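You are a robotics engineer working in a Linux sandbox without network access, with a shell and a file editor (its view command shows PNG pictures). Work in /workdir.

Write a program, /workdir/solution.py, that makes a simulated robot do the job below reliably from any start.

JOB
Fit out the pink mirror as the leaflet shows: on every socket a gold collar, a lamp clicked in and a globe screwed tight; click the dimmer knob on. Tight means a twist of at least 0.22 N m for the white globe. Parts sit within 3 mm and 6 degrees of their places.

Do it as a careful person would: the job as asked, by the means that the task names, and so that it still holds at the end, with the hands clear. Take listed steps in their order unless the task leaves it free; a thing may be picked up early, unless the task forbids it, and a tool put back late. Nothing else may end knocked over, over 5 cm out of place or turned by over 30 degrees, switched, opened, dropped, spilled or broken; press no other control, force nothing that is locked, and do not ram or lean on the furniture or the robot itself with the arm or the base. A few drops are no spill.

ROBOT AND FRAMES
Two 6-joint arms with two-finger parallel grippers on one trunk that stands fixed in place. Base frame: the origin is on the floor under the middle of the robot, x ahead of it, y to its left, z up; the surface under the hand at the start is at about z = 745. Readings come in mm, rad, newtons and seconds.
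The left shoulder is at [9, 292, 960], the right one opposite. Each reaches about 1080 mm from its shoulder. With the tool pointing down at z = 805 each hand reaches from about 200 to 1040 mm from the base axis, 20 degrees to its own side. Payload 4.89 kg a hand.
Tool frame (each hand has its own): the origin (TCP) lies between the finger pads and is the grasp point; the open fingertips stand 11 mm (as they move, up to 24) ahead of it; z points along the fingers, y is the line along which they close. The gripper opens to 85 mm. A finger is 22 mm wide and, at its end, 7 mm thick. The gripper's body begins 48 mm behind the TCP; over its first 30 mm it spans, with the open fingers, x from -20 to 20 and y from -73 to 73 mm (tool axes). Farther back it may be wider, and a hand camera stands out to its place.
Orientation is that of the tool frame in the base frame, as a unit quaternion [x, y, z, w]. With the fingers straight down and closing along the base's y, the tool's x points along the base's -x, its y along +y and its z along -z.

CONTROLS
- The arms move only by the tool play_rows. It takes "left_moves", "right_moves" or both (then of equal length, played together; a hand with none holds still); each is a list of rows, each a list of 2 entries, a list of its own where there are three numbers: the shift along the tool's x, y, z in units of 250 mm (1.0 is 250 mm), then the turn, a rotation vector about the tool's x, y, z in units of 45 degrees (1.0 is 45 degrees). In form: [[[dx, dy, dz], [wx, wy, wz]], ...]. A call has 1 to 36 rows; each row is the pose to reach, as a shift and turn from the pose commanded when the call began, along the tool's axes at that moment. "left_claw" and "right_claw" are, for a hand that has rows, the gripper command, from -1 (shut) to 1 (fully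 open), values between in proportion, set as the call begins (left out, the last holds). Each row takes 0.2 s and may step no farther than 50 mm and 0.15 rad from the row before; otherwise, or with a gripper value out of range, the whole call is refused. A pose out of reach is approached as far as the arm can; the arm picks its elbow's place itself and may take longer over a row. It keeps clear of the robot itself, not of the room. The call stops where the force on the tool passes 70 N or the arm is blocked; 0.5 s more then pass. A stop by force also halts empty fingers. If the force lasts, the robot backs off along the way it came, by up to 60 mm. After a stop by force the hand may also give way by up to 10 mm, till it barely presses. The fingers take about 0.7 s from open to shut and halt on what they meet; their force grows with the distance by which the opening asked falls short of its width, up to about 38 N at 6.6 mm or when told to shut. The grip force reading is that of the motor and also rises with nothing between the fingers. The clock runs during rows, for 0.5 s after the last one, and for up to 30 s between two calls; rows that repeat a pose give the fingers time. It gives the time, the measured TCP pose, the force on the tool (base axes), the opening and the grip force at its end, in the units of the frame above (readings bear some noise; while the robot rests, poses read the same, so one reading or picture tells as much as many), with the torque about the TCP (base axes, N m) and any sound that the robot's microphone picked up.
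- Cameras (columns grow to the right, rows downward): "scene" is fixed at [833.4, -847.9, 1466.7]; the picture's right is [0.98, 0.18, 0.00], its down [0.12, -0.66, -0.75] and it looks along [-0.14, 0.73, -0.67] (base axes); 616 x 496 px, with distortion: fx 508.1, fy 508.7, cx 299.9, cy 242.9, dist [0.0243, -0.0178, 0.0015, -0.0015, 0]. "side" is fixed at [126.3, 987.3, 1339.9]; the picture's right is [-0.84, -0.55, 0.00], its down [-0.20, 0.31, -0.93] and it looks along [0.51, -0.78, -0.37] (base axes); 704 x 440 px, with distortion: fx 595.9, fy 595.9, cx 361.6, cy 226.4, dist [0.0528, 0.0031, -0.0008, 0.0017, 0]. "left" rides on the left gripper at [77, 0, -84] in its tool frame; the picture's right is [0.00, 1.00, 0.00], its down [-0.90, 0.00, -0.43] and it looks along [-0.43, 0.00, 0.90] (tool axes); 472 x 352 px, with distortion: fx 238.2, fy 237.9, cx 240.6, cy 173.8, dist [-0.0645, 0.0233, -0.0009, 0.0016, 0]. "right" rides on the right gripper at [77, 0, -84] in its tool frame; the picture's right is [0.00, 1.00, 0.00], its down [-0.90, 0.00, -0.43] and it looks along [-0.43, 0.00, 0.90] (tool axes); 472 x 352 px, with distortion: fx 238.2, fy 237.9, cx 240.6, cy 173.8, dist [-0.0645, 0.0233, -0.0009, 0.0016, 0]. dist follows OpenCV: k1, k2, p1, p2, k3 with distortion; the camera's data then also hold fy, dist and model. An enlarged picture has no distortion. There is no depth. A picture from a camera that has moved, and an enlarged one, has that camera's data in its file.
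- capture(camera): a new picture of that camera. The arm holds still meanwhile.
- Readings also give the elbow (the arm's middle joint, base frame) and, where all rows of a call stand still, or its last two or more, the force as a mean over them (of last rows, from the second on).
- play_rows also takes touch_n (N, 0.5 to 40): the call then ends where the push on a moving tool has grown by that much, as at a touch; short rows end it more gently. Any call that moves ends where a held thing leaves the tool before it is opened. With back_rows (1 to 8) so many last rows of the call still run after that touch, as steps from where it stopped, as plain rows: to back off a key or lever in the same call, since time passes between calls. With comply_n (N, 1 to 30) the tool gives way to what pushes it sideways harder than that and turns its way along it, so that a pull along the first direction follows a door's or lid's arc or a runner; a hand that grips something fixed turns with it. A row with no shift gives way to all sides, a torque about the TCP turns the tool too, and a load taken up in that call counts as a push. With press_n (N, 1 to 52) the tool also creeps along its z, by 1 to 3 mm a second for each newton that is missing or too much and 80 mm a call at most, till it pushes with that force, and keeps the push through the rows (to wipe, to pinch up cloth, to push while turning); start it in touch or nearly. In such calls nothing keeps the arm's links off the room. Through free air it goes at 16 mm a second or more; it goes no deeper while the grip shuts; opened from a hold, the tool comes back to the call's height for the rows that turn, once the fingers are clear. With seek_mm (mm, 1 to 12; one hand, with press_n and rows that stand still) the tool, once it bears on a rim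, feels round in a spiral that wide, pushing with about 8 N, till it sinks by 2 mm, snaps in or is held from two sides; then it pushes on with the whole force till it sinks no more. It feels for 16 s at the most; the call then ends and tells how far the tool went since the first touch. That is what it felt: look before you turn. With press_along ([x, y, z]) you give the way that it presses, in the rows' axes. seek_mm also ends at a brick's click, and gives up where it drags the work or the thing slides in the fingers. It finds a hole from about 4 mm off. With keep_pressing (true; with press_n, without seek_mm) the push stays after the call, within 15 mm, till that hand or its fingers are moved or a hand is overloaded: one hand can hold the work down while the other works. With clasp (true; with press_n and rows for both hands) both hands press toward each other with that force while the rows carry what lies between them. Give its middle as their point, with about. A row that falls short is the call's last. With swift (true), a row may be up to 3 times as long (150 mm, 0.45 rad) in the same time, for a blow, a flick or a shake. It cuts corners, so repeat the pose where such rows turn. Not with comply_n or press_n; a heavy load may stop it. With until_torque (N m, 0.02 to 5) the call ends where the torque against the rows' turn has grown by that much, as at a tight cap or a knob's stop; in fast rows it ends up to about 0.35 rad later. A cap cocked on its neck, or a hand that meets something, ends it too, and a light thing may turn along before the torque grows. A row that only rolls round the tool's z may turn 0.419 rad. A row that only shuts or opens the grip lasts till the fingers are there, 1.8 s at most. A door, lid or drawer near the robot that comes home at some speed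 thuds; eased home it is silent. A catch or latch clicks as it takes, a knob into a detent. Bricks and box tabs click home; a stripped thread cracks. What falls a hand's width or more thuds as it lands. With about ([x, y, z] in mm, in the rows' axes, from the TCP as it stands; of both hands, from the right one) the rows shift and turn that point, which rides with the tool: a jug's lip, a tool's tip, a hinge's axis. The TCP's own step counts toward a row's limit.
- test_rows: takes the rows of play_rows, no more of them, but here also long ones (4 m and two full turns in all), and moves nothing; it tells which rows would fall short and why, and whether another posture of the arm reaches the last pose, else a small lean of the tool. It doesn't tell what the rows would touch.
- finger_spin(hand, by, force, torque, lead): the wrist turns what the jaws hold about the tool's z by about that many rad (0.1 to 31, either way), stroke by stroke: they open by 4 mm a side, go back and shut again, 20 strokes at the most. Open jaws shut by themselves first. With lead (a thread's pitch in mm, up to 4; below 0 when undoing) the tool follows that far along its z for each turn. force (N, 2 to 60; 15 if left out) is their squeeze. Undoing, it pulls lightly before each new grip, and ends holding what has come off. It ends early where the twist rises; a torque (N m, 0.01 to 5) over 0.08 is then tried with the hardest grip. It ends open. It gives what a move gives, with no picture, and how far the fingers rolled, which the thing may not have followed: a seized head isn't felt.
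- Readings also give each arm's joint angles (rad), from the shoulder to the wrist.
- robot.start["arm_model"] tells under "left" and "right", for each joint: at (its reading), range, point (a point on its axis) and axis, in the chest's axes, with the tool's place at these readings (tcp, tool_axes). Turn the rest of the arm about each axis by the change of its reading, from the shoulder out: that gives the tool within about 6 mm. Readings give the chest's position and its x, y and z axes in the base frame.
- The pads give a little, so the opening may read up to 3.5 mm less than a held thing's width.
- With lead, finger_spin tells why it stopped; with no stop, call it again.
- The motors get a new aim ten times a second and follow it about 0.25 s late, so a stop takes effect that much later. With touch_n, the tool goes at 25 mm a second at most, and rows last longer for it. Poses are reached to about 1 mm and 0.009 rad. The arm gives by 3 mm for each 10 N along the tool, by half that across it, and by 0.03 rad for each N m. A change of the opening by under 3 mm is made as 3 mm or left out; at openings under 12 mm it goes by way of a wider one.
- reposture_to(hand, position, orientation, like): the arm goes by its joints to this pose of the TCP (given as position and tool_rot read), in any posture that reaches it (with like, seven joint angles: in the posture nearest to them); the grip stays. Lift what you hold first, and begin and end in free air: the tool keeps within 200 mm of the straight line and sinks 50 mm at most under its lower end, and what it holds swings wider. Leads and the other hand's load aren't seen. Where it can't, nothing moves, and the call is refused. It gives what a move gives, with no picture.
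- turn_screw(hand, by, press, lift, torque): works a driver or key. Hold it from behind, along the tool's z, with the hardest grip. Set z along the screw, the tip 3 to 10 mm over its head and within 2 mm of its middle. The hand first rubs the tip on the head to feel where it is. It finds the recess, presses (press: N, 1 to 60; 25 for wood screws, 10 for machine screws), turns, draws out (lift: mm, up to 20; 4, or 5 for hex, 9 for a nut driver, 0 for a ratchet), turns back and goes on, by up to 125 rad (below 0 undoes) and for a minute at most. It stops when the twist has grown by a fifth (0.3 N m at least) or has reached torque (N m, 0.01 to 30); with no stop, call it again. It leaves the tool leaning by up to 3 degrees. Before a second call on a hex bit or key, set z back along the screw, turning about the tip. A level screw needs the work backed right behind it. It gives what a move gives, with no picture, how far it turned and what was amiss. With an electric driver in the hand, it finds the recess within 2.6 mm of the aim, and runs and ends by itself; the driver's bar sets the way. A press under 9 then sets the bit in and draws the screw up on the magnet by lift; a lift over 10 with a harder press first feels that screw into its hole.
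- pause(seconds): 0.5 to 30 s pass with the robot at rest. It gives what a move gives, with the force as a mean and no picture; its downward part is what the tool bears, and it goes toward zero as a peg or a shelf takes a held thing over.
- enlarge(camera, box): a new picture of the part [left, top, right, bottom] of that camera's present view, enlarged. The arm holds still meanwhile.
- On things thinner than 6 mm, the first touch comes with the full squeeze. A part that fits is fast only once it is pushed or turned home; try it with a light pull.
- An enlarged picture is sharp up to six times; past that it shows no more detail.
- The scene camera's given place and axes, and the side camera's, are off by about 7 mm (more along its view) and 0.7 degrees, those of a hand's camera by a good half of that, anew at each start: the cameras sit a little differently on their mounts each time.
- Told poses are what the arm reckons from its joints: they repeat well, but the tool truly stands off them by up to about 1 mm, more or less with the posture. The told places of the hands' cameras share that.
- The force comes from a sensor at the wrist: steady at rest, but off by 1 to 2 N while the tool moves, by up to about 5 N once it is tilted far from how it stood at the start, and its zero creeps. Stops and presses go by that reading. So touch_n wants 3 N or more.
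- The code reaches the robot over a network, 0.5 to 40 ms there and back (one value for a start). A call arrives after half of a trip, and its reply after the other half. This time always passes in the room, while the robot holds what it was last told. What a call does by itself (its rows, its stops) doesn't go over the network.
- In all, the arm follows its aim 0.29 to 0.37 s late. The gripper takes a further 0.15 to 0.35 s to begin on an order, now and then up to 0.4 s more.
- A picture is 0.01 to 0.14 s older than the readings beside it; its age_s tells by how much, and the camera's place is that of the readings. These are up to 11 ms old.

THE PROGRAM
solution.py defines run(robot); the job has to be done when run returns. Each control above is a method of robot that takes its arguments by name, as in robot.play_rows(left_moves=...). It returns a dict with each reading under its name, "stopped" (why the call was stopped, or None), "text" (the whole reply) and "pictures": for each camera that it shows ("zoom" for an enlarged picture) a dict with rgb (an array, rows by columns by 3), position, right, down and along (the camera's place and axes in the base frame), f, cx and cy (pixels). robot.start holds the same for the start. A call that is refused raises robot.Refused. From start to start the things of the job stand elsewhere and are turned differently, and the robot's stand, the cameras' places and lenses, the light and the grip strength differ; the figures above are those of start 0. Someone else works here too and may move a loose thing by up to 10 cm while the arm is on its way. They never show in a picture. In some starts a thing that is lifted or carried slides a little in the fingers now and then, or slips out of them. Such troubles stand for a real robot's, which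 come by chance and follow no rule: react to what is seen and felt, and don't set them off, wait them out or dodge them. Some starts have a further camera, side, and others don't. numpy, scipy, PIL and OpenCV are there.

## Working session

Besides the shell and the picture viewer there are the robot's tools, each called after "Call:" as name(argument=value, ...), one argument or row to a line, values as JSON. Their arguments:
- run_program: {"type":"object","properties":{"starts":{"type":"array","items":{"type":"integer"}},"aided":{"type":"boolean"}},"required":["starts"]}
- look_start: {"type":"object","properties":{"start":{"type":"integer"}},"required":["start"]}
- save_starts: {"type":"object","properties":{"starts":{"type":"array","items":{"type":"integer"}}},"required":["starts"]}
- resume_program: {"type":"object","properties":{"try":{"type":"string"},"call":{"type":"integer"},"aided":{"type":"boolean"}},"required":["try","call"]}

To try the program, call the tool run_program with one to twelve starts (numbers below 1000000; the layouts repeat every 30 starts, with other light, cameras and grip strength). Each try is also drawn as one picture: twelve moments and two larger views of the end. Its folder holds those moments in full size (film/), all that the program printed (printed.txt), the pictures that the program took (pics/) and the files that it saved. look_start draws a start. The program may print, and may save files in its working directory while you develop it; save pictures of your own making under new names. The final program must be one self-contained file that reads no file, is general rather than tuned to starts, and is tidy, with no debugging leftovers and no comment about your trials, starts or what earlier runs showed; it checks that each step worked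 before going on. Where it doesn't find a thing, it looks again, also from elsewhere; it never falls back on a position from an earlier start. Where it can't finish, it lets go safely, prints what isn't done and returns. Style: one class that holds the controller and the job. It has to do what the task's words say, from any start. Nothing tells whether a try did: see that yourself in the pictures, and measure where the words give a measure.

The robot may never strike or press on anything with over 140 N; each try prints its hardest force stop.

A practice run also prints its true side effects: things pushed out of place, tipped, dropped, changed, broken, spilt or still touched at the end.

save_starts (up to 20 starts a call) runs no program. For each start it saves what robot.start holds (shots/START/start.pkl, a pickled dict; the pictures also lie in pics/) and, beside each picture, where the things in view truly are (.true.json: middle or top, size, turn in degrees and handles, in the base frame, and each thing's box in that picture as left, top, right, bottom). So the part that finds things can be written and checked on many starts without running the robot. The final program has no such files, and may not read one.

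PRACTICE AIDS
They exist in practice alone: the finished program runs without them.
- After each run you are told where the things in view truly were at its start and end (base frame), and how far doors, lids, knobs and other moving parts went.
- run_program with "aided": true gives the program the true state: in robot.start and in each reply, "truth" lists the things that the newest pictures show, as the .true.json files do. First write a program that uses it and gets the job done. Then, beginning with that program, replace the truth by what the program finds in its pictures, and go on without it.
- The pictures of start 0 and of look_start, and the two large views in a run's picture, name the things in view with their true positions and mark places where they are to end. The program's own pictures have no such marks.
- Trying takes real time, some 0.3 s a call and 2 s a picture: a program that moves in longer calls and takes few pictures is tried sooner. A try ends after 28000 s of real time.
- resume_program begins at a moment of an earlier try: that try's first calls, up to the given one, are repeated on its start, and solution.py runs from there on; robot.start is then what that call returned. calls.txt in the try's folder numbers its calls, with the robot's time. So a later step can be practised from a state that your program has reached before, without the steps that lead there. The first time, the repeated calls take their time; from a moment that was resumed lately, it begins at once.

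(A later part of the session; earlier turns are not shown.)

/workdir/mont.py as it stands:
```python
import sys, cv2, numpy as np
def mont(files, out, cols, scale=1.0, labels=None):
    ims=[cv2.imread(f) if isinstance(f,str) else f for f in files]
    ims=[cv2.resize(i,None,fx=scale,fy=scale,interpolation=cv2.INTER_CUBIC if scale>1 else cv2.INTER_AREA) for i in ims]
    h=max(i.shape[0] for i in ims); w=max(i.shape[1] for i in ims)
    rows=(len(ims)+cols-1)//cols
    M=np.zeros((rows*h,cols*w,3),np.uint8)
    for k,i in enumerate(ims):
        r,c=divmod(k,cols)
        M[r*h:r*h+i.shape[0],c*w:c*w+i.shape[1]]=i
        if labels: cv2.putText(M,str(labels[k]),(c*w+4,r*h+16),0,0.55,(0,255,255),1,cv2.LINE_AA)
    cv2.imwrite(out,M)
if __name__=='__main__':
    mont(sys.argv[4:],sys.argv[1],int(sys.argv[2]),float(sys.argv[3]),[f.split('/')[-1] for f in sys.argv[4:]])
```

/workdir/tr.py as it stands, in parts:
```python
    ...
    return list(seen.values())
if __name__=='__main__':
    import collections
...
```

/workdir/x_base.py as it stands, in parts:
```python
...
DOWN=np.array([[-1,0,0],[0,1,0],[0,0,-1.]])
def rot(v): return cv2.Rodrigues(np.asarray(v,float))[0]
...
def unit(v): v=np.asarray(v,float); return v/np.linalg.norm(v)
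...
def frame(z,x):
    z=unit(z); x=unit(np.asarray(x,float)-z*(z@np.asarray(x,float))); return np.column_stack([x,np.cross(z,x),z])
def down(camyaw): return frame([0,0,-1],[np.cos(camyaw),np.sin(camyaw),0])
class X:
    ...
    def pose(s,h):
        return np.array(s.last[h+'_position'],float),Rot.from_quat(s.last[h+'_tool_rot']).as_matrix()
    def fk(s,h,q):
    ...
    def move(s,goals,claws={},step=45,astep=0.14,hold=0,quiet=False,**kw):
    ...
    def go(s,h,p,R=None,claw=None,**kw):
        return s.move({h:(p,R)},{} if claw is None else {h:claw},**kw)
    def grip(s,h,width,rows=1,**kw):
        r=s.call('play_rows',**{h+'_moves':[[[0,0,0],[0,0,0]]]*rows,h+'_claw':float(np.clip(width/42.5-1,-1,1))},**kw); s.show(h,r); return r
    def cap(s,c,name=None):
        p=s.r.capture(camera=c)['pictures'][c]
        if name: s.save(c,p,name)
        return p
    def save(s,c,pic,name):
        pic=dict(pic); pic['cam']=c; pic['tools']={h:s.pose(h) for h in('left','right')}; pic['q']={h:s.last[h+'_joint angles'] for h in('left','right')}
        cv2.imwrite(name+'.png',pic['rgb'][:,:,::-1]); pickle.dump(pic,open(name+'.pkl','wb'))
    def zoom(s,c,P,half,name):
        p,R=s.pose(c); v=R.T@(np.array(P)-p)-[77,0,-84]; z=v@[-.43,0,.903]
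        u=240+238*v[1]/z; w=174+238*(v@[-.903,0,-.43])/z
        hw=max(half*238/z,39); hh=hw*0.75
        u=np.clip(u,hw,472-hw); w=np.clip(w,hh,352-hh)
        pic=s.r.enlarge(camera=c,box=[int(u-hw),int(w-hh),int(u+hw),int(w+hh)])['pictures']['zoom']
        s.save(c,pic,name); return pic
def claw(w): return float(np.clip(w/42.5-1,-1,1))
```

Call:
run_program(
  starts=[0],
)

```text
start 0: the program ran to its end; ended at 191 s after 152 calls; force stops 0; side effects: none; picture: runs/005_start0/film.png
truly, at the start (base frame, mm): pink vanity mirror middle [755.0, -40.0, 779.0], turned -90.0 degrees; gold collar middle [919.0, 333.0, 758.0], turned -170.0 degrees; gold collar middle [919.0, 240.0, 758.0], turned 84.0 degrees; gold collar middle [880.0, 161.0, 758.0], turned -90.0 degrees; gold collar middle [806.0, 305.0, 758.0], turned -90.0 degrees; gold collar middle [806.0, 233.0, 758.0], turned -90.0 degrees; gold collar middle [780.0, 150.0, 758.0], turned 141.0 degrees; yellow lamp capsule middle [855.0, 271.0, 761.0], turned -19.0 degrees; white globe middle [898.0, -241.0, 775.0], turned -172.0 degrees; yellow lamp capsule middle [747.0, 268.0, 761.0], turned -56.0 degrees; white globe middle [863.0, -339.0, 775.0], turned -94.0 degrees; yellow lamp capsule middle [727.0, 143.0, 761.0], turned 53.0 degrees; white globe middle [879.0, -467.0, 766.0], turned -59.0 degrees; yellow lamp capsule middle [643.0, 244.0, 761.0], turned 15.0 degrees; white globe middle [775.0, -240.0, 781.0], turned -90.0 degrees; yellow lamp capsule middle [586.0, 124.0, 752.0], turned 160.0 degrees
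truly, at the end (base frame, mm): pink vanity mirror middle [755.0, -40.0, 779.0], turned -90.0 degrees; gold collar middle [919.0, 333.0, 758.0], turned -170.0 degrees; gold collar middle [919.0, 240.0, 758.0], turned 84.0 degrees; gold collar middle [880.0, 161.0, 758.0], turned -90.0 degrees; gold collar middle [806.0, 305.0, 758.0], turned -90.0 degrees; gold collar middle [806.0, 233.0, 758.0], turned -90.0 degrees; gold collar middle [780.0, 150.0, 758.0], turned 141.0 degrees; yellow lamp capsule middle [855.0, 271.0, 761.0], turned -19.0 degrees; white globe middle [898.0, -241.0, 775.0], turned -172.0 degrees; yellow lamp capsule middle [747.0, 268.0, 761.0], turned -56.0 degrees; white globe middle [863.0, -339.0, 775.0], turned -94.0 degrees; yellow lamp capsule middle [727.0, 143.0, 761.0], turned 53.0 degrees; white globe middle [879.0, -467.0, 766.0], turned -59.0 degrees; yellow lamp capsule middle [643.0, 244.0, 761.0], turned 15.0 degrees; white globe middle [775.0, -240.0, 781.0], turned -90.0 degrees; yellow lamp capsule middle [586.0, 124.0, 752.0], turned 160.0 degrees
.0] F [-0.2, 0.1, 0.0] T [-0.01, -0.03, 0.0] w 85.1 0.1  
r t 99.3 [ 690. -158.  864.] -> [689.7, -158.0, 864.3] F [0.3, -0.1, 0.7] T [0.0, 0.03, 0.01] w 85.1 0.0  
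r t 100.4  -> [689.7, -158.1, 864.3] F [0.1, -0.2, 1.0] T [0.01, 0.02, 0.0] w 85.1 0.1  
r t 102.0 [ 690. -128.  934.] -> [690.3, -128.5, 934.0] F [0.2, 0.1, 0.3] T [-0.01, 0.02, -0.02] w 85.1 0.1  
r t 103.0  -> [690.2, -128.5, 933.9] F [0.1, 0.2, 0.4] T [-0.03, 0.01, -0.03] w 85.1 0.0  
r t 105.8 [ 690. -158.  864.] -> [690.1, -157.9, 864.2] F [0.3, -0.1, 1.0] T [0.0, 0.06, 0.0] w 85.1 0.0  
r t 106.9  -> [690.1, -158.0, 864.3] F [0.4, -0.1, 1.1] T [0.0, 0.06, 0.0] w 85.1 0.1  
r t 109.7 [ 690. -158.  864.] -> [690.0, -157.9, 864.3] F [0.0, 0.1, 0.9] T [-0.01, -0.02, 0.02] w 85.1 0.0  
r t 110.8  -> [690.0, -157.9, 864.2] F [0.1, 0.2, 1.2] T [-0.03, -0.01, 0.01] w 85.1 0.0  
r t 112.4 [ 664.02 -143.    934.  ] -> [664.2, -142.4, 933.6] F [0.8, -0.3, 0.4] T [0.05, 0.11, 0.01] w 85.1 0.1  
r t 113.4  -> [664.1, -142.4, 933.5] F [0.8, 0.1, 0.6] T [0.01, 0.1, 0.01] w 85.1 0.0  
r t 119.8 [ 690. -158.  864.] -> [689.4, -158.1, 863.4] F [0.1, 0.4, 1.2] T [-0.07, -0.01, 0.01] w 85.1 0.0  
r t 120.9  -> [689.4, -158.1, 863.4] F [-0.1, 0.2, 1.2] T [-0.05, -0.02, 0.01] w 85.1 0.1  
r t 123.7 [ 690. -158.  864.] -> [690.2, -158.0, 864.1] F [0.1, 0.1, 1.0] T [0.0, 0.0, 0.01] w 85.1 0.1  
r t 124.8  -> [690.2, -158.0, 864.2] F [0.0, 0.2, 1.2] T [-0.02, -0.01, 0.0] w 85.1 0.1  
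r t 126.4 [ 664.02 -173.    924.  ] -> [663.7, -173.4, 923.7] F [0.4, 0.3, 0.2] T [-0.02, 0.02, 0.01] w 85.1 0.0  
r t 127.4  -> [663.7, -173.4, 923.7] F [0.4, 0.3, 0.1] T [-0.02, 0.03, 0.01] w 85.1 0.0  
r t 131.8 [ 719.58 -158.    867.44] -> [719.8, -157.4, 867.6] F [0.6, 0.6, 1.4] T [-0.13, 0.0, 0.04] w 85.1 0.0  
r t 132.9  -> [719.8, -157.4, 867.7] F [0.5, 0.7, 1.4] T [-0.13, -0.01, 0.05] w 85.1 0.1  
r t 135.3 [ 666.06 -158.    869.78] -> [666.6, -157.9, 869.9] F [0.8, -0.1, -0.1] T [0.07, 0.08, 0.01] w 85.1 0.0  
r t 136.3  -> [666.6, -157.9, 869.9] F [0.5, -0.3, 0.0] T [0.08, 0.04, 0.0] w 85.1 0.0  
r t 138.3 [ 690. -158. 1004.] -> [689.5, -158.8, 1004.1] F [0.7, -0.2, 0.4] T [0.02, 0.09, -0.02] w 85.1 0.2  
r t 139.4  -> [689.5, -158.8, 1004.0] F [0.7, -0.2, 0.3] T [0.03, 0.1, -0.02] w 85.1 0.0  
r t 141.2 [ 700  -40 1000] -> [700.1, -39.5, 999.8] F [0.4, 0.0, 0.1] T [0.02, 0.03, -0.03] w 85.1 0.0  
no ik
no ik
no ik
r t 191.2 [ 600 -200 1000] -> [598.5, -199.6, 1000.1] F [0.4, 0.6, 0.8] T [-0.08, 0.07, -0.01] w 85.1 0.1
```

```bash
cd /workdir; cd runs/005_start0; grep -c "no ik" printed.txt; grep -v "^[lr] t" printed.txt | head; grep -v "  $" printed.txt | cut -c1-400| head -8;  python3 ../../mont.py ../../v/a.png 6 0.66 left_[0-9]_sock.png left_10_sock.png right_[0]_sock.png left_s*.png right_s[56]*.png
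```

```text
5
no ik
no ik
no ik
no ik
no ik
no ik
no ik
no ik
no ik
no ik
```

View /workdir/v/a.png

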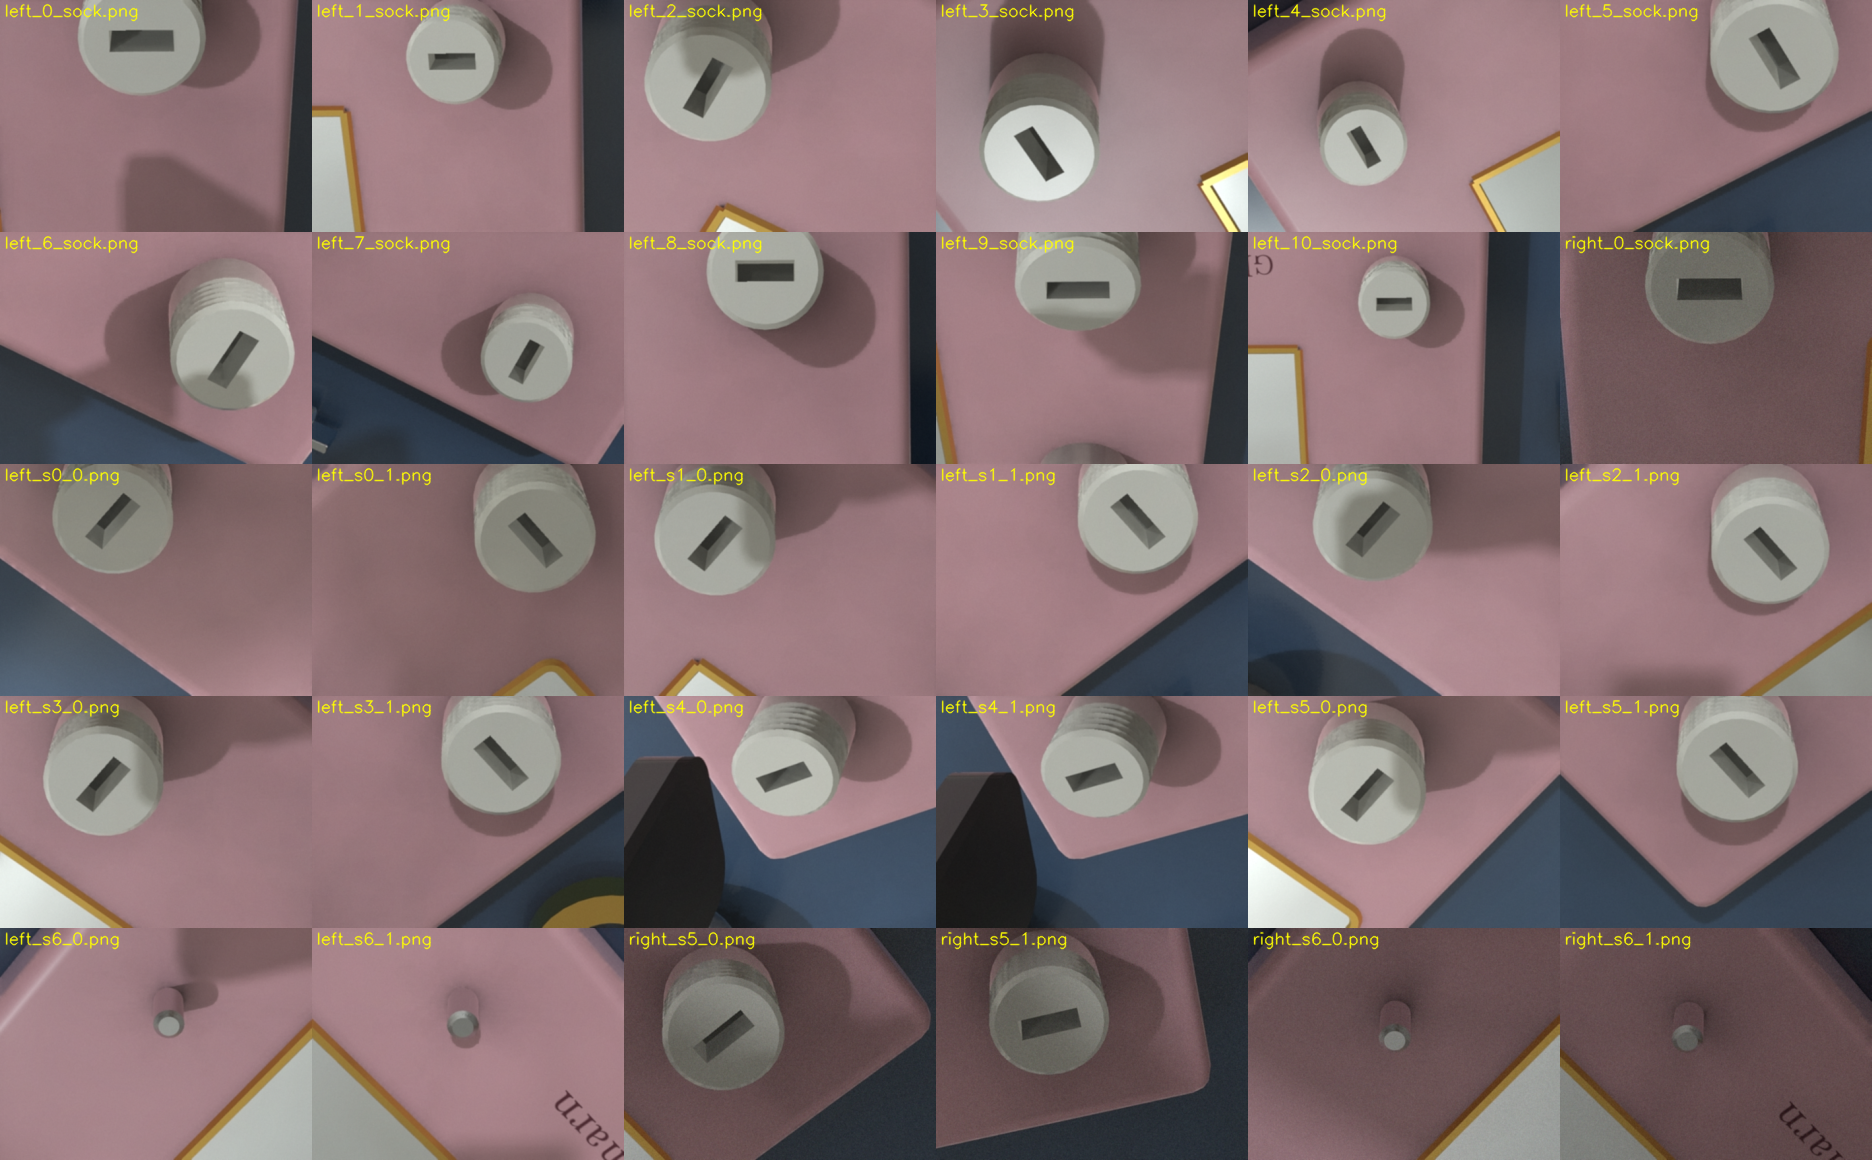

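```bash
cd /workdir; cat > x_vis.py <<'E'
import numpy as np, cv2, pickle, json
from types import SimpleNamespace as NS
from scipy.optimize import least_squares
from x_base import *
def make_view(pic,fix=np.zeros(6)):
    axes=np.column_stack([pic['right'],pic['down'],pic['along']]); u,_,vt=np.linalg.svd(axes); axes=u@vt
    img=cv2.GaussianBlur(pic['rgb'].astype(np.float32),(0,0),0.8)
    return NS(img=img,rgb=pic['rgb'],pos=np.array(pic['position'])+axes@fix[:3],axes=axes@rot(fix[3:]),f=pic['f'],c=np.array([pic['cx'],pic['cy']]),pic=pic)
def load(name): return pickle.load(open(name+'.pkl','rb'))
def project(v,P):
    c=(np.asarray(P,float)-v.pos)@v.axes
    return c[...,:2]/c[...,2:]*v.f+v.c
def rays(v,uv):
    d=(np.asarray(uv,float)-v.c)/v.f
    d=np.concatenate([d,np.ones(d.shape[:-1]+(1,))],-1)@v.axes.T
    return d/np.linalg.norm(d,axis=-1,keepdims=True)
def on_plane(v,uv,z):
    d=rays(v,uv); return v.pos+d*((z-v.pos[2])/d[...,2:])
def sample(img,uv):
    uv=uv.astype(np.float32); return cv2.remap(img,uv[...,0],uv[...,1],cv2.INTER_LINEAR,borderMode=cv2.BORDER_REPLICATE)
def edge_offsets(v,uv,nrm,reach,sign=0):
    s=np.arange(-reach,reach+.25,.5)
    g=np.gradient(sample(v.img,uv[:,None]+nrm[:,None]*s[:,None]),axis=1)*2
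    sc=np.linalg.norm(g,axis=2) if sign==0 else sign*g.sum(2)/np.sqrt(3)
    k=np.clip(sc.argmax(1),1,len(s)-2); i=np.arange(len(uv)); a,b,c=sc[i,k-1],sc[i,k],sc[i,k+1]
    return s[k]+.5*np.clip(.5*(a-c)/np.minimum(a-2*b+c,-1e-6),-1,1),b
E
cat > x_cal.py <<'E'
from x_vis import *
import glob,os
def slot_fit(v,P0):
    res=4; g=np.arange(-30*res,30*res+1)/res
    G=np.stack(np.meshgrid(P0[0]+g,P0[1]+g,[804.],indexing='ij'),-1)[:,:,0]
    im=sample(v.img,project(v,G)).mean(2)
    t=np.arange(-9*res,9*res+1)/res; A,B=np.meshgrid(t,t,indexing='ij')
    T=np.where((abs(A)<2)&(abs(B)<6),0,1).astype(np.float32)
    m=cv2.matchTemplate(im,T,cv2.TM_CCOEFF_NORMED); i,j=np.unravel_index(m.argmax(),m.shape)
    par=np.array([*G[i+9*res,j+9*res][:2],np.pi/2,6,2.])
    def model(p):
        u=np.array([np.cos(p[2]),np.sin(p[2]),0]); w=np.array([-u[1],u[0],0]); c=np.array([p[0],p[1],804])
        P=[];N=[]
        for s in(1,-1):
            for k in np.linspace(-.85,.85,15): P.append(c+u*k*p[3]+s*w*p[4]); N.append(s*w)
            for k in np.linspace(-.6,.6,6): P.append(c+w*k*p[4]+s*u*p[3]); N.append(s*u)
        return np.array(P),np.array(N)
    for reach in(8,4,2):
        P,N=model(par); uv=project(v,P); tg=project(v,P+np.cross(N,[0,0,1])*.1)-uv; n=np.stack([tg[:,1],-tg[:,0]],1); n/=np.linalg.norm(n,axis=1,keepdims=True)
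        n*=np.sign(((project(v,P+N*.1)-uv)*n).sum(1))[:,None]
        d,st=edge_offsets(v,uv,n,reach,1); tgt=uv+n*d[:,None]
        r=least_squares(lambda p:((project(v,model(p)[0])-tgt)*n).sum(1),par,loss='cauchy',f_scale=.5); par=r.x
    return par,np.median(abs(r.fun)),m.max()
if __name__=='__main__':
  for h in('left','right'):
    obs=[]; sg=1 if h=='left' else -1
    for k in range(11):
        pic=load(f'runs/005_start0/{h}_{k}_sock'); v=make_view(pic)
        par,e,m=slot_fit(v,[685,-40+sg*118]); obs.append((6,pic,project(v,[*par[:2],804]),par))
    pos=[(a,b) for a in(-65,10,85) for b in(-118,118)]
    for i,(dx,dy) in enumerate(pos):
        for j in range(2):
            pic=load(f'runs/005_start0/{h}_s{i}_{j}'); v=make_view(pic)
            par,e,m=slot_fit(v,[750+dx,-40+dy]); obs.append((i,pic,project(v,[*par[:2],804]),par))
    own=1 if h=='left' else 0
    obs=[(own if o[0]==6 else o[0],)+o[1:] for o in obs]
    def res(x,obs=obs):
        out=[]
        for i,pic,uv,_ in obs:
            v=make_view({**pic,'rgb':pic['rgb'][:2,:2]},x[:6]); P=x[6+3*i:9+3*i]
            out.append((project(v,P)-uv)/v.f*((P-v.pos)@v.axes[:,2]))
        return np.concatenate(out)
    x0=np.r_[np.zeros(6),np.array([[750+a,-40+b,804] for a,b in pos]).ravel()]
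    r=least_squares(res,x0,x_scale=[1]*3+[.005]*3+[1]*18)
    print(h,'fix',r.x[:3],np.degrees(r.x[3:6]),'rms mm',r.fun.std()); print(r.x[6:].reshape(-1,3)-[755,-40,0]); print(r.fun.reshape(-1,2).T)
    np.save(f'fix0_{h}.npy',r.x[:6])
    print(np.array([slot_fit(make_view(o[1],r.x[:6]),o[3])[0][2:]*[57.3,2,2] for o in obs]).T)
E
python3 x_cal.py
```

```text
left fix [-0.86  1.58  1.33] [0.28 0.4  0.38] rms mm 0.09110494389294568
[[ -78.2  -115.51  802.44]
 [ -78.09  114.52  802.52]
 [  -0.16 -115.53  802.59]
 [  -0.22  114.49  802.59]
 [  80.51 -117.83  797.98]
 [  77.78  114.5   802.71]]
[[-0.13  0.27  0.13  0.02  0.08  0.08 -0.02 -0.11 -0.26 -0.   -0.12  0.01  0.01 -0.12 -0.05 -0.02 -0.02  0.08  0.07  0.   -0.    0.06  0.05]
 [ 0.06  0.03  0.08 -0.01  0.01  0.04  0.16 -0.02 -0.12 -0.18 -0.    0.01 -0.01 -0.15  0.09 -0.02  0.02  0.07 -0.07 -0.    0.    0.05 -0.05]]
[[90.14 90.42 90.15 90.01 90.14 90.21 89.98 90.04 90.03 90.19 90.22 90.15 90.17 90.21 90.18 90.16 90.12 90.12 90.17 90.03 90.13 90.08 90.08]
 [10.56 10.86 10.79 10.77 10.79 10.8  10.84 10.82 10.27 10.6  10.58 10.82 10.85 10.82 10.82 10.83 10.82 10.81 10.8  10.76 10.78 10.78 10.85]
 [ 3.86  3.88  3.87  3.82  3.85  3.86  3.86  3.87  3.21  3.85  3.81  3.88  3.88  3.86  3.86  3.87  3.86  3.86  3.86  3.83  3.83  3.85  3.87]]
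right fix [ 4.83 -1.48  1.69] [ 0.17 -0.13  0.29] rms mm 0.18705178663785127
[[ -77.02 -115.14  802.45]
 [ -77.09  114.99  802.35]
 [   0.73 -115.24  802.44]
 [   0.75  115.02  802.31]
 [  78.93 -115.23  802.47]
 [  79.94  114.25  799.66]]
[[-0.13 -0.3   0.07 -0.12  0.03 -0.15 -0.05  0.24  1.02 -0.36 -0.05  0.14 -0.01  0.05  0.06 -0.09 -0.09  0.01  0.02 -0.13 -0.15 -0.   -0.01]
 [ 0.16 -0.03  0.13  0.07  0.02 -0.   -0.1   0.02 -0.12 -0.16  0.02 -0.03  0.04  0.05 -0.04 -0.09  0.08  0.01 -0.01 -0.14  0.12 -0.02  0.02]]
[[90.11 90.35 89.81 90.15 90.09 89.93 89.93 90.36 89.92 90.16 89.88 90.07 90.12 89.96 90.08 90.07 90.04 90.06 90.15 90.03 90.12 89.95 89.97]
 [12.28 10.76 10.7  10.71 10.75 10.75 10.74 10.75 12.3  12.01 10.56 10.73 10.73 10.73 10.74 10.75 10.75 10.72 10.74 10.74 10.74 10.78 11.72]
 [ 3.85  3.88  3.82  3.84  3.83  3.85  3.85  2.88  3.35  3.82  3.9   3.85  3.84  3.83  3.85  3.86  3.85  3.85  3.85  3.86  3.84  3.85  3.84]]
```

```bash
cd /workdir
cp x_base.py solution.py; cat >> solution.py <<'E'
def run(robot):
    x=X(robot); h='left'
    x.go(h,[660,-250,830],DOWN,claw=-1,hold=3,quiet=True) if 0 else None
    h='right'
    for w in(0,15,30,45,60,85):
        x.go(h,[690,-330,790],DOWN,claw=claw(w),hold=4,quiet=True)
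        x.go(h,[690,-330,760],touch_n=3,step=3)
    x.go(h,[690,-330,860],claw=-1,hold=3,quiet=True)
    x.go(h,[677,-155,835],quiet=True); x.go(h,[677,-155,815],touch_n=3,step=3); x.go(h,[677,-155,840],quiet=True)
    x.go(h,[716,-155,835],quiet=True); x.go(h,[716,-155,795],touch_n=3,step=3); x.go(h,[716,-155,900],quiet=True)
    x.go(h,[520,-300,960],claw=1,quiet=True)
    h='left'
    # collar
    x.go(h,[806,233,830],DOWN,claw=claw(60),hold=2,quiet=True)
    x.go(h,[806,233,776.5],touch_n=5,step=10)
    x.grip(h,30)
    x.go(h,[806,233,860],hold=2); x.cap(h,'collar_held'); x.zoom(h,[806,233,842],30,'collar_heldz')
    x.go(h,[677,75,835],hold=2)
    x.go(h,[677,75,790],touch_n=4,step=5)
    x.grip(h,58); x.go(h,[677,75,860],hold=2,quiet=True); x.zoom(h,[677,75,795],30,'collar_on')
    # lamp
    ok=np.load('/workdir/fix0_left.npy')
    for i,yaw in enumerate((180,90,270)):
        x.go(h,[586,124,810],down(np.radians(yaw)),hold=3,quiet=True); x.zoom(h,[586,124,752],25,f'lamp_{i}')
    for i,yaw in enumerate((180,90,270)):
        x.go(h,[806,305,810],down(np.radians(yaw)),hold=3,quiet=True); x.zoom(h,[806,305,758],30,f'col_{i}')
    x.go(h,[600,200,950],DOWN,quiet=True)
    s=np.sqrt(.5); H=np.array([540,0,900.])
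    RA=frame([0,-s,-s],[0,s,-s]); RB=frame([0,s,-s],[-1,0,0])
    x.move({'left':(H-RA[:,2]*20,RA),'right':(H-RB[:,2]*100,RB)},{'left':claw(15),'right':claw(60)},hold=3)
    x.cap('left','v_l'); x.cap('right','v_r'); x.cap('scene','v_s'); x.cap('side','v_side')
    print(x.last['left_joint angles'],x.last['right_joint angles'])
    # gripper outline seen from the other hand
    x.move({'left':([540,150,1000],DOWN),'right':([540,-300,1000],DOWN)},quiet=True)
    RB=frame([0,.9,-.43],[0,.43,.9])
    x.move({'left':([600,100,850],down(np.radians(90))),'right':([600,-130,950],RB)},hold=3)
    for w in(0,15,30,45,60,85):
        x.grip('left',w,rows=4); x.cap('right',f'g_{w}_full'); x.zoom('right',[600,100,910],130,f'g_{w}')
    x.go('left',[600,100,850],down(np.radians(180)),hold=3,claw=claw(30)); x.zoom('right',[600,100,950],200,'g_side')
E
```

```text
(no output)
```

Call:
run_program(
  starts=[0],
  aided=true,
)

```text
start 0: the program ran to its end; ended at 105 s after 73 calls; force stops 0; side effects: none; picture: runs/006_start0/film.png
truly, at the start (base frame, mm): pink vanity mirror middle [755.0, -40.0, 779.0], turned -90.0 degrees; gold collar middle [919.0, 333.0, 758.0], turned -170.0 degrees; gold collar middle [919.0, 240.0, 758.0], turned 84.0 degrees; gold collar middle [880.0, 161.0, 758.0], turned -90.0 degrees; gold collar middle [806.0, 305.0, 758.0], turned -90.0 degrees; gold collar middle [806.0, 233.0, 758.0], turned -90.0 degrees; gold collar middle [780.0, 150.0, 758.0], turned 141.0 degrees; yellow lamp capsule middle [855.0, 271.0, 761.0], turned -19.0 degrees; white globe middle [898.0, -241.0, 775.0], turned -172.0 degrees; yellow lamp capsule middle [747.0, 268.0, 761.0], turned -56.0 degrees; white globe middle [863.0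, -339.0, 775.0], turned -94.0 degrees; yellow lamp capsule middle [727.0, 143.0, 761.0], turned 53.0 degrees; white globe middle [879.0, -467.0, 766.0], turned -59.0 degrees; yellow lamp capsule middle [643.0, 244.0, 761.0], turned 15.0 degrees; white globe middle [775.0, -240.0, 781.0], turned -90.0 degrees; yellow lamp capsule middle [586.0, 124.0, 752.0], turned 160.0 degrees
truly, at the end (base frame, mm): pink vanity mirror middle [755.0, -40.0, 779.0], turned -90.0 degrees; gold collar middle [919.0, 333.0, 758.0], turned -170.0 degrees; gold collar middle [919.0, 240.0, 758.0], turned 84.0 degrees; gold collar middle [880.0, 161.0, 758.0], turned -90.0 degrees; gold collar middle [806.0, 305.0, 758.0], turned -90.0 degrees; gold collar middle [677.0, 75.0, 788.0], turned -90.0 degrees; gold collar middle [780.0, 150.0, 758.0], turned 141.0 degrees; yellow lamp capsule middle [855.0, 271.0, 761.0], turned -19.0 degrees; white globe middle [898.0, -241.0, 775.0], turned -172.0 degrees; yellow lamp capsule middle [747.0, 268.0, 761.0], turned -56.0 degrees; white globe middle [863.0, -339.0, 775.0], turned -94.0 degrees; yellow lamp capsule middle [727.0, 143.0, 761.0], turned 54.0 degrees; white globe middle [879.0, -467.0, 766.0], turned -59.0 degrees; yellow lamp capsule middle [643.0, 244.0, 761.0], turned 15.0 degrees; white globe middle [775.0, -240.0, 781.0], turned -90.0 degrees; yellow lamp capsule middle [586.0, 124.0, 752.0], turned 160.0 degrees
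55  795] -> [716.7, -155.1, 807.9] F [-0.3, 0.4, 1.7] T [-0.05, -0.03, 0.01] w 0.0 27.8 stopped in row 12 (right hand): the force on the tool changed by as much as was asked; the commanded pose now lies on the row's line, as far along as the tool got ["stopped in row 12 (right hand): the force on the tool changed by as much as was asked; the commanded pose now lies on the row's line, as far along as the tool got"]
l t 40.5 [806.  233.  776.5] -> [806.0, 233.5, 776.6] F [0.1, 0.1, 0.5] T [-0.02, 0.02, -0.01] w 60.5 0.2  
l t 42.0  -> [806.0, 233.5, 776.6] F [-0.2, 0.3, 0.6] T [-0.04, -0.02, 0.01] w 40.9 36.0  
l t 43.4 [806 233 860] -> [805.5, 233.1, 859.9] F [-0.5, 0.5, -0.3] T [-0.09, -0.07, -0.01] w 40.9 36.0  
l t 45.4 [677  75 835] -> [677.0, 74.8, 835.4] F [0.2, 0.5, -0.1] T [-0.05, 0.03, 0.0] w 40.9 35.7  
l t 47.6 [677  75 790] -> [677.1, 74.6, 806.6] F [-0.4, 0.0, 1.3] T [0.0, -0.01, 0.01] w 40.9 35.8 stopped in row 8 (left hand): the force on the tool changed by as much as was asked; the commanded pose now lies on the row's line, as far along as the tool got ["stopped in row 8 (left hand): the force on the tool changed by as much as was asked; the commanded pose now lies on the row's line, as far along as the tool got"]
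l t 48.8  -> [677.1, 74.6, 806.6] F [-0.2, 0.1, 0.7] T [-0.01, -0.01, -0.01] w 58.0 0.2  
l t 82.7 [540.    14.14 914.14] -> [540.2, 14.4, 914.7] F [0.5, 2.9, 2.6] T [-0.01, 0.05, -0.07] w 15.7 0.1  
r t 82.7 [540.   -70.71 970.71] -> [540.2, -70.6, 970.4] F [1.8, 0.1, -1.0] T [0.06, 0.2, 0.19] w 59.9 0.2  
[0.201, 0.372, 0.0, 2.028, 2.601, 0.808, -1.285] [0.089, 0.208, 0.0, 2.035, 2.332, 0.787, 0.122]
l t 90.0 [600 100 850] -> [600.3, 101.3, 849.1] F [-0.1, -0.2, 0.4] T [0.03, -0.01, 0.0] w 15.7 0.1  
r t 90.0 [ 600 -130  950] -> [600.6, -129.9, 951.0] F [2.6, 0.7, -0.7] T [-0.01, 0.22, 0.3] w 59.9 0.1  
l t 91.8  -> [600.3, 101.2, 849.1] F [-0.3, -0.2, 0.4] T [0.03, -0.03, -0.01] w 0.0 30.5  
l t 93.7  -> [600.3, 101.2, 849.1] F [-0.4, -0.3, 0.5] T [0.04, -0.07, 0.0] w 14.8 0.1  
l t 95.5  -> [600.3, 101.2, 849.1] F [-0.2, -0.2, 0.4] T [0.03, -0.03, 0.0] w 30.0 0.1  
l t 97.6  -> [600.3, 101.2, 849.1] F [-0.2, -0.1, 0.5] T [0.02, -0.03, 0.0] w 44.8 0.0  
l t 99.4  -> [600.3, 101.2, 849.1] F [-0.3, -0.3, 0.7] T [0.05, -0.04, 0.0] w 59.9 0.1  
l t 101.3  -> [600.3, 101.2, 849.1] F [-0.2, -0.3, 0.4] T [0.05, -0.02, 0.0] w 84.8 0.1  
l t 104.9 [600 100 850] -> [600.4, 100.1, 850.0] F [0.1, -0.2, 0.6] T [0.01, 0.02, 0.0] w 30.5 0.0
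```

```bash
cd /workdir; cd runs/006_start0; head -8 printed.txt | cut -c1-110;  python3 ../../mont.py ../../v/a.png 4 1 collar_held.png collar_heldz.png collar_on.png lamp_0.png lamp_1.png lamp_2.png v_l.png v_r.png g_0.png g_30.png g_85.png g_side.png; python3 ../../mont.py ../../v/b.png 2 1 v_s.png v_side.png
```

```text
r t 4.7 [ 690 -330  760] -> [689.9, -329.9, 778.1] F [-0.4, 0.2, 1.7] T [-0.02, -0.11, 0.03] w 0.0 26.7 stoppe
r t 8.0 [ 690 -330  760] -> [690.1, -330.7, 778.3] F [0.6, 0.1, 1.2] T [-0.02, 0.02, 0.02] w 14.8 0.2 stopped 
r t 11.3 [ 690 -330  760] -> [689.7, -329.6, 777.6] F [0.3, 0.6, 1.7] T [-0.06, 0.05, 0.0] w 30.0 0.1 stopped 
r t 14.8 [ 690 -330  760] -> [690.2, -330.4, 776.1] F [-0.3, -0.2, 1.4] T [0.01, -0.06, -0.01] w 44.8 0.0 stop
r t 18.6 [ 690 -330  760] -> [689.7, -329.8, 773.0] F [0.1, 0.4, 1.4] T [-0.07, -0.01, 0.0] w 59.9 0.0 stopped
r t 22.8 [ 690 -330  760] -> [690.9, -330.1, 764.9] F [-0.1, 0.0, 2.1] T [0.03, -0.01, -0.03] w 85.1 0.2 stopp
r t 27.5 [ 677 -155  815] -> [677.0, -154.8, 827.9] F [-0.3, 0.4, 1.2] T [-0.04, -0.04, -0.01] w 0.0 30.6 stop
r t 32.0 [ 716 -155  795] -> [716.7, -155.1, 807.9] F [-0.3, 0.4, 1.7] T [-0.05, -0.03, 0.01] w 0.0 27.8 stopp
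```

View /workdir/v/a.png

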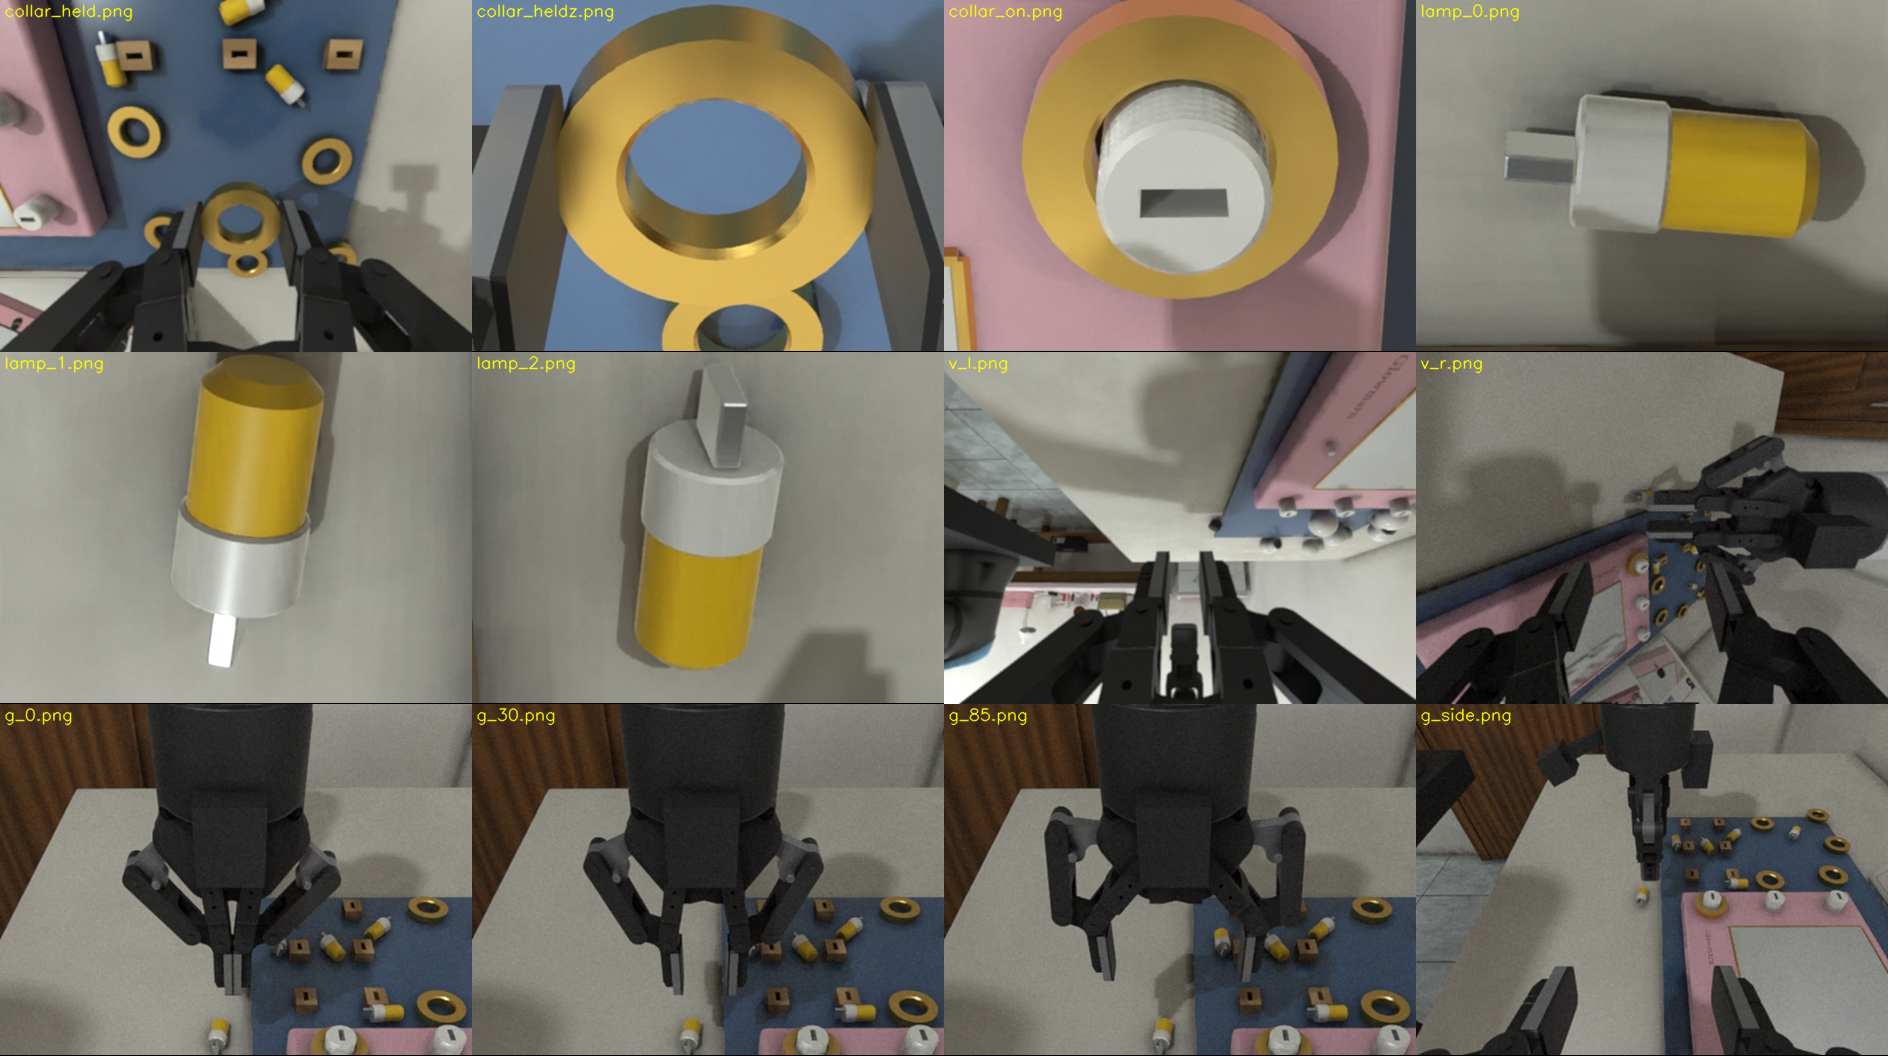

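View /workdir/v/b.png

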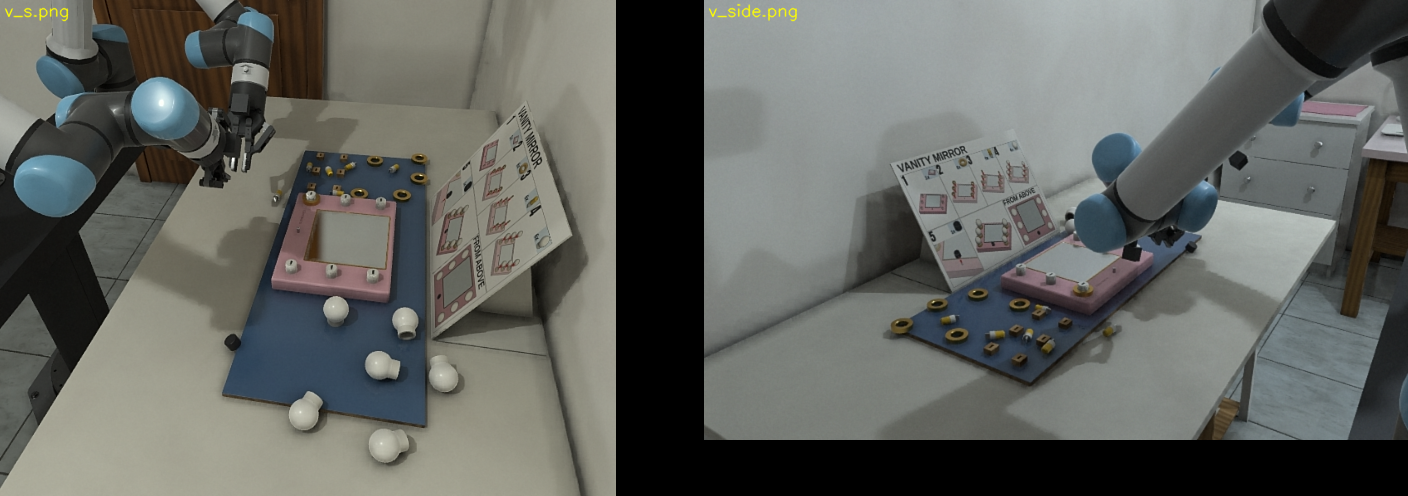

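```bash
cd /workdir
cat >> x_vis.py <<'E'
def inside(shape,L,slack):
    h=L[...,2]; r=np.hypot(L[...,0],L[...,1]); out=np.zeros(h.shape,bool)
    for h0,h1,r0,r1,bore in shape['solids']:
        out|=(h>h0+slack)&(h<h1-slack)&(r<r0+(r1-r0)*(h-h0)/(h1-h0)-slack)&(r>=bore+slack*(bore>0))
    for hc,rc in shape.get('balls',()): out|=np.hypot(r,h-hc)<rc-slack
    return out
def outline(shape,eye,gap=1.5):
    P=[];T=[];I=[]
    for i,(h,r) in enumerate(shape['rings']):
        a=np.arange(0,2*np.pi,gap/r); c,s=np.cos(a),np.sin(a)
        P.append(np.c_[r*c,r*s,0*a+h]); T.append(np.c_[-s,c,0*a]); I.append(np.full(len(a),i))
    d=np.hypot(*eye[:2]); b=np.arctan2(eye[1],eye[0])
    for i,(h0,h1,r) in enumerate(shape['walls']):
        if d>r*1.5:
            hs=np.arange(h0+gap/2,h1,gap)
            for a in(b+np.arccos(r/d),b-np.arccos(r/d)):
                P.append(np.c_[0*hs+r*np.cos(a),0*hs+r*np.sin(a),hs]); T.append(np.tile([0,0,1.],(len(hs),1))); I.append(np.full(len(hs),100+i))
    for hc,r in shape.get('balls',()):
        e=eye-[0,0,hc]; D=np.linalg.norm(e); F=frame(e,[.3,.5,.81]); a=np.arange(0,2*np.pi,gap/r); c,s=np.cos(a),np.sin(a); k=r*np.sqrt(1-(r/D)**2)
        P.append(np.c_[k*c,k*s,0*a+r*r/D]@F.T+[0,0,hc]); T.append(np.c_[-s,c,0*a]@F.T); I.append(np.full(len(a),200))
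    P,T,I=np.vstack(P),np.vstack(T),np.concatenate(I)
    d=eye-P; d/=np.linalg.norm(d,axis=1,keepdims=True)
    ok=~inside(shape,P[:,None]+d[:,None]*np.r_[0,.7,1.5,np.arange(2.5,45,1.5)][:,None],.15).any(1)
    return P[ok],T[ok],I[ok]
def fit(shape,views,p,R,reaches=(3,2,1,.6,.4),verbose=False):
    for reach in reaches:
        rows=[];res=[];ids=[];ws=[]
        for v in views:
            L,T,I=outline(shape,R.T@(v.pos-p)); P=L@R.T+p; uv=project(v,P)
            t=project(v,P+T@R.T*.1)-uv; n=np.c_[t[:,1],-t[:,0]]/np.linalg.norm(t,axis=1,keepdims=True)
            ok=(uv>3).all(1)&(uv<np.array(v.img.shape[1::-1])-4).all(1); P,uv,n,I=P[ok],uv[ok],n[ok],I[ok]
            sc=v.f/((p-v.pos)@v.axes[:,2])
            d,st=edge_offsets(v,uv,n,max(1.5,round(reach*sc)))
            g=np.stack([((project(v,P+e*.01)-uv)*n).sum(1)/.01 for e in np.eye(3)],1)/sc
            rows.append(np.c_[g,np.cross(P-p,g)]); res.append(d/sc); ws.append(np.minimum(st/8,1)); ids.append(I)
        J,r,w,I=np.vstack(rows),np.concatenate(res),np.concatenate(ws),np.concatenate(ids); x=np.zeros(6)
        for _ in range(5):
            W=w/(1+((r-J@x)/(reach*.25))**2)
            x=np.linalg.solve(J.T@(J*W[:,None])+np.diag([.01]*3+[1]*3),J.T@(W*r))
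        p=p+x[:3]; R=rot(x[3:])@R
    e=r-J@x
    return p,R,np.mean((abs(e)<.25)*w)
def draw(shape,v,p,R):
    im=np.ascontiguousarray(v.rgb[:,:,::-1]).copy()
    L,_,_=outline(shape,R.T@(v.pos-p))
    for u in project(v,L@R.T+p): cv2.circle(im,tuple((u*16).astype(int)),12,(0,0,255),-1,cv2.LINE_AA,4)
    return im
def lamp(hw=10,ht=27,rw=7.5,ry=6.75,ch=2,rt=5): return dict(solids=[(0,hw,rw,rw,0),(hw,ht-ch,ry,ry,0),(ht-ch,ht,ry,rt,0)],rings=[(0,rw),(hw,rw),(hw,ry),(ht,rt)],walls=[(0,hw,rw),(hw,ht-ch,ry)])
def collar(ro=20.5,ri=12.7,h=9): return dict(solids=[(0,h,ro,ro,ri-1.2)],rings=[(h,ro),(h,ri),(0,ro)],walls=[(0,h,ro)])
E
cat > x_m1.py <<'E'
from x_vis import *
from mont import mont
fix=np.load('fix0_left.npy')
V=[make_view(load(f'runs/006_start0/lamp_{i}'),fix) for i in range(3)]
a=unit([.1,1,-.05]); p,R,q=fit(lamp(),V,np.array([586,124,752.])-a*9.5,frame(a,[0,0,1]))
print(p+R[:,2]*9.5,R[:,2],q); ims=[draw(lamp(),v,p,R) for v in V]
V=[make_view(load(f'runs/006_start0/col_{i}'),fix) for i in range(3)]
p,R,q=fit(collar(),V,np.array([806,305,754.]),np.eye(3))
print(p,R[:,2],q); ims+=[draw(collar(),v,p,R) for v in V]
mont(ims,'v/a.png',3,1.3)
E
python3 x_m1.py
```

```text
[586.04 123.84 750.44] [ 0.13  0.99 -0.03] 0.72129303
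[806.05 304.63 752.52] [-0.  0.  1.] 0.8778706
```

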